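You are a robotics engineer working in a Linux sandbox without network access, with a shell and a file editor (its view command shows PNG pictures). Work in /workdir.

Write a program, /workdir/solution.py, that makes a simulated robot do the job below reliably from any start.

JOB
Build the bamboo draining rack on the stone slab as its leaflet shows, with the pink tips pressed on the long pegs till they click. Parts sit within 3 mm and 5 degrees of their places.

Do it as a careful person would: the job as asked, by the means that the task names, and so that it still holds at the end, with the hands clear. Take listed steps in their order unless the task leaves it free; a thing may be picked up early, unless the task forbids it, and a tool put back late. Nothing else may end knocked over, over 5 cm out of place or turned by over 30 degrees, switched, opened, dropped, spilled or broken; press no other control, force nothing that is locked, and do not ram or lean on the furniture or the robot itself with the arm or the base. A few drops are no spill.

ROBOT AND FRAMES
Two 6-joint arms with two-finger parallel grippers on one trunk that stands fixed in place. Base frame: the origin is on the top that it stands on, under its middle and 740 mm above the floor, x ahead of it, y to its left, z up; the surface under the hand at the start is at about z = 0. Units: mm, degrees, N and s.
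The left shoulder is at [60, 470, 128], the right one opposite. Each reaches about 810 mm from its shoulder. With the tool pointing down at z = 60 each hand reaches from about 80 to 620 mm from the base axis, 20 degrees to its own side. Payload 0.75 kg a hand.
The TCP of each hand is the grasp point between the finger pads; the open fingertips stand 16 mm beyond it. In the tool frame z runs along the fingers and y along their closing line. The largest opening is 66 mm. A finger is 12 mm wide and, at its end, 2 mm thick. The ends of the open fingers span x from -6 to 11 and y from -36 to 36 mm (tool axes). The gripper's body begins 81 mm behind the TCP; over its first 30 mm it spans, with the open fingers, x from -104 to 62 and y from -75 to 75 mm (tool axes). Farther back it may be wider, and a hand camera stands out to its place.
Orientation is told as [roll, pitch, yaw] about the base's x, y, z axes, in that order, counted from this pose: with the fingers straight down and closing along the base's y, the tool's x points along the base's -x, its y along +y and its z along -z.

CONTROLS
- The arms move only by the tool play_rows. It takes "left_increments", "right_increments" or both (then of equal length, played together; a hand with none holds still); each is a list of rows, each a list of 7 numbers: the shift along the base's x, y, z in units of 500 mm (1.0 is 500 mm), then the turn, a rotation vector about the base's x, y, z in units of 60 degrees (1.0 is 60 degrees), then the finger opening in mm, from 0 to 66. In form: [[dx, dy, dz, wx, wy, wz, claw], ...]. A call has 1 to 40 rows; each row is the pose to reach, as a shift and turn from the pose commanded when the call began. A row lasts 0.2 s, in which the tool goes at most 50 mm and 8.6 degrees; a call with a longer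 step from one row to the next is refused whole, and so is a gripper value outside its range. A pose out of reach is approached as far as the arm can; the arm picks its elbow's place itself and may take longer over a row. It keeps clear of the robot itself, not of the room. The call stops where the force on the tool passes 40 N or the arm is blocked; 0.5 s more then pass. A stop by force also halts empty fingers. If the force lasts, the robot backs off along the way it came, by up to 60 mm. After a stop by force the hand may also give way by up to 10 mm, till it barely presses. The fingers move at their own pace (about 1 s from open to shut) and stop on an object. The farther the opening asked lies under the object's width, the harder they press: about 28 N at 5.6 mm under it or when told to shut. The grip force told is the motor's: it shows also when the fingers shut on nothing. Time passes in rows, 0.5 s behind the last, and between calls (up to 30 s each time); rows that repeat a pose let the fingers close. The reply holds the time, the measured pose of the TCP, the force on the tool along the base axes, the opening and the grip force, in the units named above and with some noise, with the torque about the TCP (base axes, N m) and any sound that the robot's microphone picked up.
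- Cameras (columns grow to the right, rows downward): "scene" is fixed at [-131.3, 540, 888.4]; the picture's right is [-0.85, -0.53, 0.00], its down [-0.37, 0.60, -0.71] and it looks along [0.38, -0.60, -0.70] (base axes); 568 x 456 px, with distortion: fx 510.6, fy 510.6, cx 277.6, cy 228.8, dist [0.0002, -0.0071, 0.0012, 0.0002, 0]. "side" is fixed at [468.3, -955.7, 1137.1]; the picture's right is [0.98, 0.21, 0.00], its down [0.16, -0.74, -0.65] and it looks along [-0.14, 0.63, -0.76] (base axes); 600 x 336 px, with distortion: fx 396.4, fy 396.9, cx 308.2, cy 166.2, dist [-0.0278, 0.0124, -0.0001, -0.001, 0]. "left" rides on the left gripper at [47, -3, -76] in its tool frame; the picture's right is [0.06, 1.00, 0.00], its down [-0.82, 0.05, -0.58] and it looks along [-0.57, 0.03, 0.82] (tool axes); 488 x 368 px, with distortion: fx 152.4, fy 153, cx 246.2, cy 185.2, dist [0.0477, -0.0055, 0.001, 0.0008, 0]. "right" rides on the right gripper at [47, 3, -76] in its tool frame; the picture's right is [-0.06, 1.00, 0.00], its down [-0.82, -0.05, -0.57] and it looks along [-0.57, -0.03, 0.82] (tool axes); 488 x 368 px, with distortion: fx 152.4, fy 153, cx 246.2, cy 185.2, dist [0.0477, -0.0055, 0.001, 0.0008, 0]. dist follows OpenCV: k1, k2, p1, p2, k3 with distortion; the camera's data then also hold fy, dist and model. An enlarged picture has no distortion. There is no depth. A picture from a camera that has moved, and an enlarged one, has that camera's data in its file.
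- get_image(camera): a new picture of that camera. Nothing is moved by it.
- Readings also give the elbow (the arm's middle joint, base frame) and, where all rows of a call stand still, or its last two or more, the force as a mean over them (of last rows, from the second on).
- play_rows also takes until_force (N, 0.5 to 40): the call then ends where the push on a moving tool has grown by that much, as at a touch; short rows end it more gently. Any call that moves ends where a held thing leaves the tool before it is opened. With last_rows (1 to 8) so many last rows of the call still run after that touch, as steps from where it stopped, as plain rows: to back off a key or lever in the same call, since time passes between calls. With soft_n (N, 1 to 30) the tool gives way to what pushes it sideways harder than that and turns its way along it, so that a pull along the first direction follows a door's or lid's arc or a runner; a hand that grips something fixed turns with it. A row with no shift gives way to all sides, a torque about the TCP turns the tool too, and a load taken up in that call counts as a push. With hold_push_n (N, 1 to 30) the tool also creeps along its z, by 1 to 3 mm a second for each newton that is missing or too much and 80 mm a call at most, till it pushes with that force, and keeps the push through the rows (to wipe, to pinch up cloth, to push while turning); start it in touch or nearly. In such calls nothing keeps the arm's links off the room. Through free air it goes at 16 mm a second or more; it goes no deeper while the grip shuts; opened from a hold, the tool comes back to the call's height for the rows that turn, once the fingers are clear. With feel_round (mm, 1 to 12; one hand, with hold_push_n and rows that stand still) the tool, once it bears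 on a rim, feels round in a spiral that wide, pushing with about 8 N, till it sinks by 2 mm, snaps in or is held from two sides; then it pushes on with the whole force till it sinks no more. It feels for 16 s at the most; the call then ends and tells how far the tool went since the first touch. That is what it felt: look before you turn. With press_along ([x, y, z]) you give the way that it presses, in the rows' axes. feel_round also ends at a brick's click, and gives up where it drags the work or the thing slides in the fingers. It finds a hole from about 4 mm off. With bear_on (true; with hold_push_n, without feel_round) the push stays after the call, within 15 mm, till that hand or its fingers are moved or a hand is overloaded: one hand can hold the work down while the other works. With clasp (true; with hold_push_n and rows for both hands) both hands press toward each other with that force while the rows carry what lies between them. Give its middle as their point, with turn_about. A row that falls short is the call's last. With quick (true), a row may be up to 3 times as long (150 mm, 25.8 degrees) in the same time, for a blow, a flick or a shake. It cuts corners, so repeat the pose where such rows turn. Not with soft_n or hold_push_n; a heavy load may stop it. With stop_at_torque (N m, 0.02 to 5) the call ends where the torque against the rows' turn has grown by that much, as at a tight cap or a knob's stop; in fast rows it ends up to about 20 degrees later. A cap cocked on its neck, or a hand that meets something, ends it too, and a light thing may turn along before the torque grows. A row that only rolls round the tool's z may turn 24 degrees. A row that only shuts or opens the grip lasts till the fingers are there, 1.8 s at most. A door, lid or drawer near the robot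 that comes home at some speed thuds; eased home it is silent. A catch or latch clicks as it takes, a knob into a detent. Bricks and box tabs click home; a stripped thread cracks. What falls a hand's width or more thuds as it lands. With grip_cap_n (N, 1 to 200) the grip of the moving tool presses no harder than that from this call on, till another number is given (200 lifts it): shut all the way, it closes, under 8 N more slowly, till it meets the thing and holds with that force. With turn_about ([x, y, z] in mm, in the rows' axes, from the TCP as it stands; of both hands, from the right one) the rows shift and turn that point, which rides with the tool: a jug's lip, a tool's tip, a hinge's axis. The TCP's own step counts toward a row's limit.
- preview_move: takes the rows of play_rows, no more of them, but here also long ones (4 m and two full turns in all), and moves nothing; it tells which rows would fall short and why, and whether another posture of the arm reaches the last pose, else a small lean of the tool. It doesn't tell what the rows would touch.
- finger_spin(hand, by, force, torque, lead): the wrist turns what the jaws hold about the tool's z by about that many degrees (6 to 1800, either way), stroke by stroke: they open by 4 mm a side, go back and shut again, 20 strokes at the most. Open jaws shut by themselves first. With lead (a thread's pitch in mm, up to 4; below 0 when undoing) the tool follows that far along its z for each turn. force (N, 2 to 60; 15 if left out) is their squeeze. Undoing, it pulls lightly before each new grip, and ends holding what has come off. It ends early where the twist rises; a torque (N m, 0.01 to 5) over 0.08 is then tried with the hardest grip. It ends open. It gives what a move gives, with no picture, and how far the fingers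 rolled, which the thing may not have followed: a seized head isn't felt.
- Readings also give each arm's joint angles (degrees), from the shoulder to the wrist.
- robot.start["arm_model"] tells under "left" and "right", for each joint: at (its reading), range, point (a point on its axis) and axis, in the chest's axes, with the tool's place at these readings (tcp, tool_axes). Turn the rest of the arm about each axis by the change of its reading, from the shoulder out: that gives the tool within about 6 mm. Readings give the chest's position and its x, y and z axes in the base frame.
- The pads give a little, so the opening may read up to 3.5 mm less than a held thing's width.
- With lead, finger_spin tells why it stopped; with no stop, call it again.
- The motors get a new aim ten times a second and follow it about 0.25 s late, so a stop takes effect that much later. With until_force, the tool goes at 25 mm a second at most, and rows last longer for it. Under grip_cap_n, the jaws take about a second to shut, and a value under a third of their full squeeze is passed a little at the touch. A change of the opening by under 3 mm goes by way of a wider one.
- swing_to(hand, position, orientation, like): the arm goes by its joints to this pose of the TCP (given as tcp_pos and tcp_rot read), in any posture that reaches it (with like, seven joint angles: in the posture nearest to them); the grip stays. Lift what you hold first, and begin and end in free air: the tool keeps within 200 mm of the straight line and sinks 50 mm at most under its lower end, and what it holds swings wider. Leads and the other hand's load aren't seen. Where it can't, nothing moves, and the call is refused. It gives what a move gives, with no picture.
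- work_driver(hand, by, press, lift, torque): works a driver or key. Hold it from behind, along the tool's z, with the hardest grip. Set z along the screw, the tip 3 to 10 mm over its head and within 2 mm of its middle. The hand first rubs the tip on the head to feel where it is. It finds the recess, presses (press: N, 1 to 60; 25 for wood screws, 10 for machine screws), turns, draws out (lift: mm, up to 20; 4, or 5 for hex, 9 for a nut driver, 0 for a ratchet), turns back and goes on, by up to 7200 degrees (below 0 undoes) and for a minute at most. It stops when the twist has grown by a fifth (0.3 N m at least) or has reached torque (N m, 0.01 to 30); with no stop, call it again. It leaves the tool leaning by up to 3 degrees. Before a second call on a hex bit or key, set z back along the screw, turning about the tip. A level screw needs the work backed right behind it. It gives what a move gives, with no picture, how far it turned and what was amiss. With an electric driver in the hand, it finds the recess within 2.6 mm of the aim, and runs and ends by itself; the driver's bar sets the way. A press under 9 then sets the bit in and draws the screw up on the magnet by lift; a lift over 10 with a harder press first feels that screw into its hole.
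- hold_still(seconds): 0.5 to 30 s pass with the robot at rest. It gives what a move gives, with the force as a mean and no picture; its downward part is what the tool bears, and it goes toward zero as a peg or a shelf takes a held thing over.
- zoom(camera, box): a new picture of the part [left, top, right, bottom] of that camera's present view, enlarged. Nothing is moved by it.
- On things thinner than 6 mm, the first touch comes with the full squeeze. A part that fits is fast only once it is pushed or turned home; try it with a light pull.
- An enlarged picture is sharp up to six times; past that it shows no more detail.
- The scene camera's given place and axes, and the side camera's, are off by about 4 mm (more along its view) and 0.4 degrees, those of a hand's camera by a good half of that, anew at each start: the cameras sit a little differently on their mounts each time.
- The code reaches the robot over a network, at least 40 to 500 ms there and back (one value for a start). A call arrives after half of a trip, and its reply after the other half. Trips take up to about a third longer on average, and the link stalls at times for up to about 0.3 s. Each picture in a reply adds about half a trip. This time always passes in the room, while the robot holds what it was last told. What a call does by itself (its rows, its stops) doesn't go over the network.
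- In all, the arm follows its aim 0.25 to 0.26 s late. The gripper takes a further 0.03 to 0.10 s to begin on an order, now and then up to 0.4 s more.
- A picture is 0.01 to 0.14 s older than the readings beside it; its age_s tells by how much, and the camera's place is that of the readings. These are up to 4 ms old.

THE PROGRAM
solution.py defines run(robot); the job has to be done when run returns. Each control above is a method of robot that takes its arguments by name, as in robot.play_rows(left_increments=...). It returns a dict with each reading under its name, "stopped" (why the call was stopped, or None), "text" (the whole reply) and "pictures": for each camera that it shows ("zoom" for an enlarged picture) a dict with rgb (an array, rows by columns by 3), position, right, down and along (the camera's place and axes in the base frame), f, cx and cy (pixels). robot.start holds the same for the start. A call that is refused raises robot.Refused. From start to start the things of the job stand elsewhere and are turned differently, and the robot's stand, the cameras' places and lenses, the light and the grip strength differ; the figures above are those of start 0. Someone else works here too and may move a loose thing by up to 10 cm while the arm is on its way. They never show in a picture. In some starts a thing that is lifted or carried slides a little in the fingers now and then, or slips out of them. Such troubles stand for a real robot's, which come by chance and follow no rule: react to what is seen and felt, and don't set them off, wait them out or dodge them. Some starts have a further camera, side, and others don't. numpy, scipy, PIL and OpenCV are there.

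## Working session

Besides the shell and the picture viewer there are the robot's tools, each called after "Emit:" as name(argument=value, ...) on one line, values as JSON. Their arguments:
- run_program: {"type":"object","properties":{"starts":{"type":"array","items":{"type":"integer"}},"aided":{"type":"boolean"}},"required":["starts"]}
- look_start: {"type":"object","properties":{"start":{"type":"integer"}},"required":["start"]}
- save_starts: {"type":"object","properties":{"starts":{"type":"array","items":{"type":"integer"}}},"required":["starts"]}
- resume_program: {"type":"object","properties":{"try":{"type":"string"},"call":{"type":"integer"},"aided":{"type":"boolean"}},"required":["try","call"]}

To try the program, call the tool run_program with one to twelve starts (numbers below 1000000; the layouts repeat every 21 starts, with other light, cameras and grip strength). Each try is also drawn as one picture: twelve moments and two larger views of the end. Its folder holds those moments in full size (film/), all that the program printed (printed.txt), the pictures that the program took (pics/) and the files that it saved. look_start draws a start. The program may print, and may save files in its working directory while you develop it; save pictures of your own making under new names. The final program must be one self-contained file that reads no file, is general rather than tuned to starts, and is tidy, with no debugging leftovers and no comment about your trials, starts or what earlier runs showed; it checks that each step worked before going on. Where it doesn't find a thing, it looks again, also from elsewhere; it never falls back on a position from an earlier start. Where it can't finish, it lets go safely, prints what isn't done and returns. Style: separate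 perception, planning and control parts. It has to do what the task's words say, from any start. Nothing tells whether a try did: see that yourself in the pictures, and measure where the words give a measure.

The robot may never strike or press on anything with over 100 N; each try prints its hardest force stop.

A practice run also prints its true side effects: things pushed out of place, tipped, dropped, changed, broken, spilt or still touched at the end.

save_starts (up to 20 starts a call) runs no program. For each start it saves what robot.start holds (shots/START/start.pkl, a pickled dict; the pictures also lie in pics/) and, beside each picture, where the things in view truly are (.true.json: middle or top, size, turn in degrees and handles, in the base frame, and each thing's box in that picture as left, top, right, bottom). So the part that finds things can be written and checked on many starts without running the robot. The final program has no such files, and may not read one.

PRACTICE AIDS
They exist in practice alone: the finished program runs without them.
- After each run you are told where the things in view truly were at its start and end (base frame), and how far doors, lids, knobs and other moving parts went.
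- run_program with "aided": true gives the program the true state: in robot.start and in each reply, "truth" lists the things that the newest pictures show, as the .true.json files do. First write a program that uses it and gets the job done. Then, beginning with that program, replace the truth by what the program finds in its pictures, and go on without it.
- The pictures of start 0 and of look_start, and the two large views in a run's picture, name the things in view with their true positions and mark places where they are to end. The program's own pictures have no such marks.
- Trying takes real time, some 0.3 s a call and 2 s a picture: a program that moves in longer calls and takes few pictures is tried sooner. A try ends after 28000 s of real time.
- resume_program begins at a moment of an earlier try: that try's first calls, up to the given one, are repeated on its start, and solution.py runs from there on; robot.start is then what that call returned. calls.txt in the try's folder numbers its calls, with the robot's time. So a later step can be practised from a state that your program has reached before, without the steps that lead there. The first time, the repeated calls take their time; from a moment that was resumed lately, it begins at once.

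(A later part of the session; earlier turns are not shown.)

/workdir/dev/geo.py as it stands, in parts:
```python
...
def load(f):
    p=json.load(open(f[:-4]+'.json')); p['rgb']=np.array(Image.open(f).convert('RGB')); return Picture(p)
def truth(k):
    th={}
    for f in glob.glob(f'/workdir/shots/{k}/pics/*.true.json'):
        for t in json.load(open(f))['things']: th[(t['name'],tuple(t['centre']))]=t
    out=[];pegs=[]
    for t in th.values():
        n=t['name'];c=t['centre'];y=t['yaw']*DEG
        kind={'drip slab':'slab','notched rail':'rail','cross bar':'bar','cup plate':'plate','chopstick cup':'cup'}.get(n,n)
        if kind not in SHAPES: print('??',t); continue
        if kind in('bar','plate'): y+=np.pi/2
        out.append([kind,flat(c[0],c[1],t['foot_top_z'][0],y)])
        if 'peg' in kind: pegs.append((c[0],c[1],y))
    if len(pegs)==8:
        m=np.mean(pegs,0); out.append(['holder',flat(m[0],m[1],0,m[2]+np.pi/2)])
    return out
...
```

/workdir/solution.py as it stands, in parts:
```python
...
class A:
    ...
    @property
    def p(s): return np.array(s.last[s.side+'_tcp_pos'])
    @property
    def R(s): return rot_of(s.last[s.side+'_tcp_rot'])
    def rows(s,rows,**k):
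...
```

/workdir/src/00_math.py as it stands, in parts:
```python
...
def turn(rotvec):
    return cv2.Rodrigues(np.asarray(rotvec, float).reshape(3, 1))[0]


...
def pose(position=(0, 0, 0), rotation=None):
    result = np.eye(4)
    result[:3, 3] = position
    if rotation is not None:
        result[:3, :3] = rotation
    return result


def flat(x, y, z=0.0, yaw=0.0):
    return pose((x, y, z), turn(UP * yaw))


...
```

View /tmp/m.png

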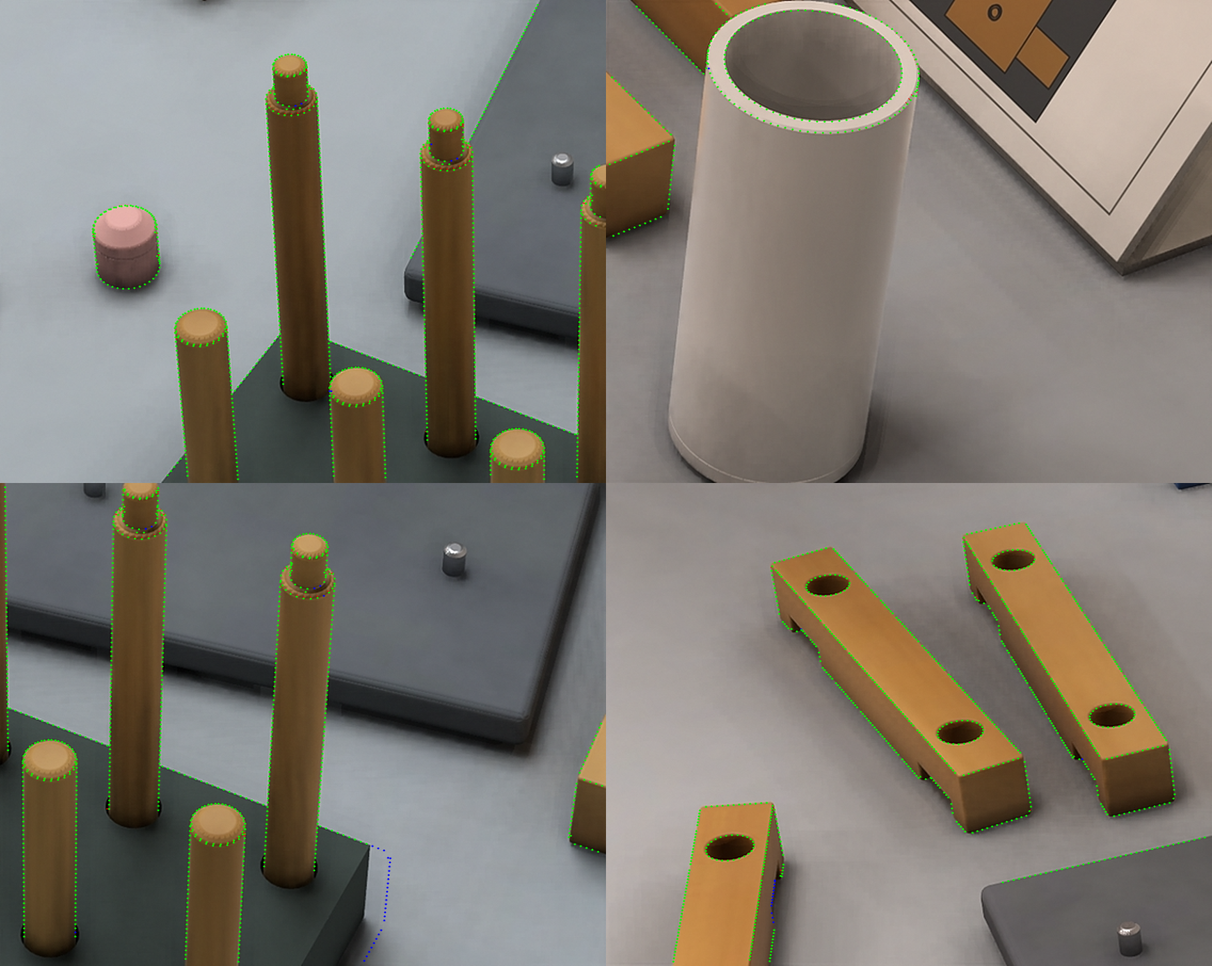

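```bash
cd /workdir
cat > src/30_chain.py <<'EOF'

# ======================================================================== kinematics

class Chain:
    """One arm as waist, shoulder, elbow and a three-joint wrist, sized from the robot's arm model."""

    END = turn((0, -np.pi / 2, 0)) @ TOOL_DOWN

    def __init__(self, model, chest):
        joints = [i for i, (low, high) in enumerate(model["range"]) if high > low]
        points = np.array(model["point"], float)[joints] + chest
        tool = pose(np.array(model["tcp"]) + chest, Rotation.from_matrix(np.array(model["tool_axes"]).T).as_matrix())
        self.shoulder = points[1]
        self.upper, self.fore = np.linalg.norm(points[2] - points[1]), np.linalg.norm(points[4] - points[2])
        self.hand = np.linalg.norm(tool[:3, 3] - points[4])
        here = self.joints(tool)
        signs = np.sign(np.sum(self.twists(here)[3:].T * np.array(model["axis"])[joints], 1))
        travel = (np.array(model["range"])[joints] - np.array(model["at"])[joints, None]) * DEG
        self.limits = np.sort(here[:, None] + signs[:, None] * travel, 1)

    def stretch(self, tool):
        """Distance of the wrist from the shoulder, as a share of the straight arm."""
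        return np.linalg.norm(tool[:3, 3] - self.hand * tool[:3, 2] - self.shoulder) / (self.upper + self.fore)

    def joints(self, tool):
        """Elbow-up joint angles for a pose; beyond reach, those of the straight arm."""
        wrist = tool[:3, 3] - self.hand * tool[:3, 2] - self.shoulder
        waist, span = np.arctan2(wrist[1], wrist[0]), np.linalg.norm(wrist)
        bend = np.arccos(np.clip((span ** 2 - self.upper ** 2 - self.fore ** 2) / (2 * self.upper * self.fore), -1, 1))
        dip = -np.arcsin(wrist[2] / span) - np.arctan2(self.fore * np.sin(bend), self.upper + self.fore * np.cos(bend))
        m = (turn(UP * waist) @ turn((0, dip + bend, 0))).T @ tool[:3, :3] @ self.END.T
        return np.array([waist, dip, bend, np.arctan2(m[1, 0], -m[2, 0]), np.arccos(np.clip(m[0, 0], -1, 1)),
                         np.arctan2(m[0, 1], m[0, 2])])

    def links(self, q):
        """The six joint axes, a point on each, and the tool's pose."""
        waist = turn(UP * q[0])
        upper = waist @ turn((0, q[1], 0))
        fore = upper @ turn((0, q[2], 0))
        rolled = fore @ turn((q[3], 0, 0))
        bent = rolled @ turn((0, q[4], 0))
        elbow = self.shoulder + self.upper * upper[:, 0]
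        wrist = elbow + self.fore * fore[:, 0]
        axes = np.array([UP, waist[:, 1], waist[:, 1], fore[:, 0], rolled[:, 1], bent[:, 0]])
        points = np.array([self.shoulder, self.shoulder, elbow, wrist, wrist, wrist])
        return axes, points, pose(wrist + self.hand * bent[:, 0], bent @ turn((q[5], 0, 0)) @ self.END)

    def tool(self, q):
        return self.links(q)[2]

    def twists(self, q):
        """The tool's motion about the base's origin for each joint, as columns."""
        axes, points, _ = self.links(q)
        return np.c_[np.cross(points, axes), axes].T

    def margin(self, q):
        return np.min(np.minimum(q - self.limits[:, 0], self.limits[:, 1] - q))

EOF
cat > dev/lib.py <<'EOF'
import os; os.environ['OMP_NUM_THREADS']='1'; os.environ['OPENBLAS_NUM_THREADS']='1'
import sys,json,glob,pickle,time,numpy as np,cv2
from PIL import Image
for _f in sorted(glob.glob('/workdir/src/*.py')): exec(compile(open(_f).read(),_f,'exec'))
np.set_printoptions(precision=2,suppress=True,linewidth=170)
def rd(r,side): return pose(r[side+'_tcp_pos'],Rotation.from_euler('xyz',r[side+'_tcp_rot'],degrees=True).as_matrix()@TOOL_DOWN)
def sheet(ims,cols,f='/tmp/m.png'):
    h=max(i.shape[0] for i in ims);w=max(i.shape[1] for i in ims)
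    W=np.zeros((h*((len(ims)+cols-1)//cols),w*cols,3),np.uint8)
    for j,i in enumerate(ims): W[j//cols*h:j//cols*h+i.shape[0],j%cols*w:j%cols*w+i.shape[1]]=i
    Image.fromarray(W).save(f)
def plot(series,f='/tmp/m.png',w=1500,h=150):
    ims=[]
    for name,ys in series:
        ys=[np.asarray(y,float) for y in ys]; lo=min(np.nanmin(y) for y in ys); hi=max(np.nanmax(y) for y in ys)+1e-9
        im=np.full((h,w,3),255,np.uint8); cv2.rectangle(im,(0,0),(w-1,h-1),(0,0,0))
        Y=lambda v:int(h-8-(v-lo)/(hi-lo)*(h-16))
        if lo<0<hi: cv2.line(im,(0,Y(0)),(w,Y(0)),(200,200,200))
        for y,c in zip(ys,[(0,0,255),(255,0,0),(0,160,0),(200,0,200),(0,170,170),(120,120,0)]):
            pts=[(int(10+i*(w-20)/max(1,len(y)-1)),Y(v)) for i,v in enumerate(y) if np.isfinite(v)]
            for a,b in zip(pts,pts[1:]): cv2.line(im,a,b,c,1,cv2.LINE_AA)
            for a in pts: cv2.circle(im,a,2,c,-1)
        cv2.putText(im,f'{name} [{lo:.2f},{hi:.2f}]',(4,14),0,.5,(0,0,0)); ims.append(im)
    sheet(ims,1,f)
def truth(k):
    th={}
    for f in glob.glob(f'/workdir/shots/{k}/pics/*.true.json'):
        for t in json.load(open(f))['things']: th[(t['name'],tuple(t['centre']))]=t
    return truth_of(th.values())
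def truth_of(things):
    out=[];pegs=[]
    for t in things:
        n=t['name'];c=t['centre'];y=t['yaw']*DEG
        kind={'drip slab':'slab','notched rail':'rail','cross bar':'bar','cup plate':'plate','chopstick cup':'cup'}.get(n,n)
        if kind not in SHAPES: continue
        if kind in('bar','plate'): y+=np.pi/2
        out.append([kind,flat(c[0],c[1],t['foot_top_z'][0],y)])
        if 'peg' in kind: pegs.append((c[0],c[1],y))
    if len(pegs)==8:
        m=np.mean(pegs,0); out.append(['holder',flat(m[0],m[1],0,m[2]+np.pi/2)])
    return out
EOF
cat > /tmp/a.py <<'EOF'
exec(open('/workdir/dev/lib.py').read())
L=pickle.load(open('runs/005_start0/log.pkl','rb')); S=L[0][1]
for side in('left','right'):
    ch=Chain(S['arm_model'][side],np.array(S['chest position'])); print(ch.shoulder,ch.upper,ch.fore,ch.hand,ch.limits.T/DEG, ch.joints(rd(S,side))/DEG, np.abs(ch.tool(ch.joints(rd(S,side)))-rd(S,side)).max())
cmd=rd(S,'right'); Q=[];C=[];J=[];TAU=[]
for e in L[1:]:
    if e[0]!='right': continue
    row=e[1][-1]; cmd=pose(cmd[:3,3]+row[:3]*500,turn(row[3:6]*60*DEG)@cmd[:3,:3]); r=e[3]
    T=rd(r,'right'); q=ch.joints(T); Q.append(q); C.append(ch.joints(cmd)); J.append(np.delete(r['right_joint angles'],2))
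    F=np.array(r['right_wrist_force']); M=np.array(r['right_torque'])*1000+np.cross(T[:3,3],F); TAU.append(-ch.twists(q).T@np.r_[F,M]/1000)
Q=np.array(Q)/DEG;C=np.array(C)/DEG;J=np.array(J);TAU=np.array(TAU)
print((J-Q).mean(0),(J-Q).std(0))
for j in range(6):
    e=(C-Q)[:,j]; k=np.polyfit(e[19:],TAU[19:,j],1); print(j,'kp Nm/rad',k[0]/DEG,'off',-k[1]/k[0],'res',np.std(TAU[19:,j]-np.polyval(k,e[19:])))
plot([(f'j{j}',[(C-Q)[:,j],np.r_[np.full(19,np.nan),Q[19:,j]-Q[19,j]]]) for j in range(6)],h=170)
EOF
python3 /tmp/a.py
```

```text
[ 60.1 470.  128. ] 305.9245658655087 300.0036166448665 199.73847901693856 [[-175.   -182.8    -9.18 -175.   -105.07 -175.06]
 [ 175.     -8.8   166.82  175.    125.93  174.94]] [  0.01 -82.11  74.89   0.11  98.31   0.22] 5.684341886080802e-14
[  60.1 -470.   128. ] 305.9385232362868 300.00243332346486 199.7354750663988 [[-174.99 -182.8    -9.2  -175.01 -105.04 -174.94]
 [ 175.01   -8.8   166.8   174.99  125.96  175.06]] [ 13.48 -97.57  88.84  -0.06  99.77  13.47] 1.1368683772161603e-13
[-0.02 78.81 11.18  0.03  0.05 -0.08] [0.04 0.04 0.05 0.04 0.05 0.05]
0 kp Nm/rad 14.89446715120897 off -0.257379028764792 res 0.18881484819985953
1 kp Nm/rad -3.618708701490175 off -1.5118194753627723 res 0.3508189721198148
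2 kp Nm/rad 123.96717401715975 off -0.4303287715840556 res 0.41259304330666224
3 kp Nm/rad 4.076804788071414 off 0.6806673096746357 res 0.09641704114999951
4 kp Nm/rad -130.66375642289705 off 0.0108044606311407 res 0.46066547099190563
5 kp Nm/rad 6.087743500438682 off -0.3985336320340426 res 0.025657966704403498
```

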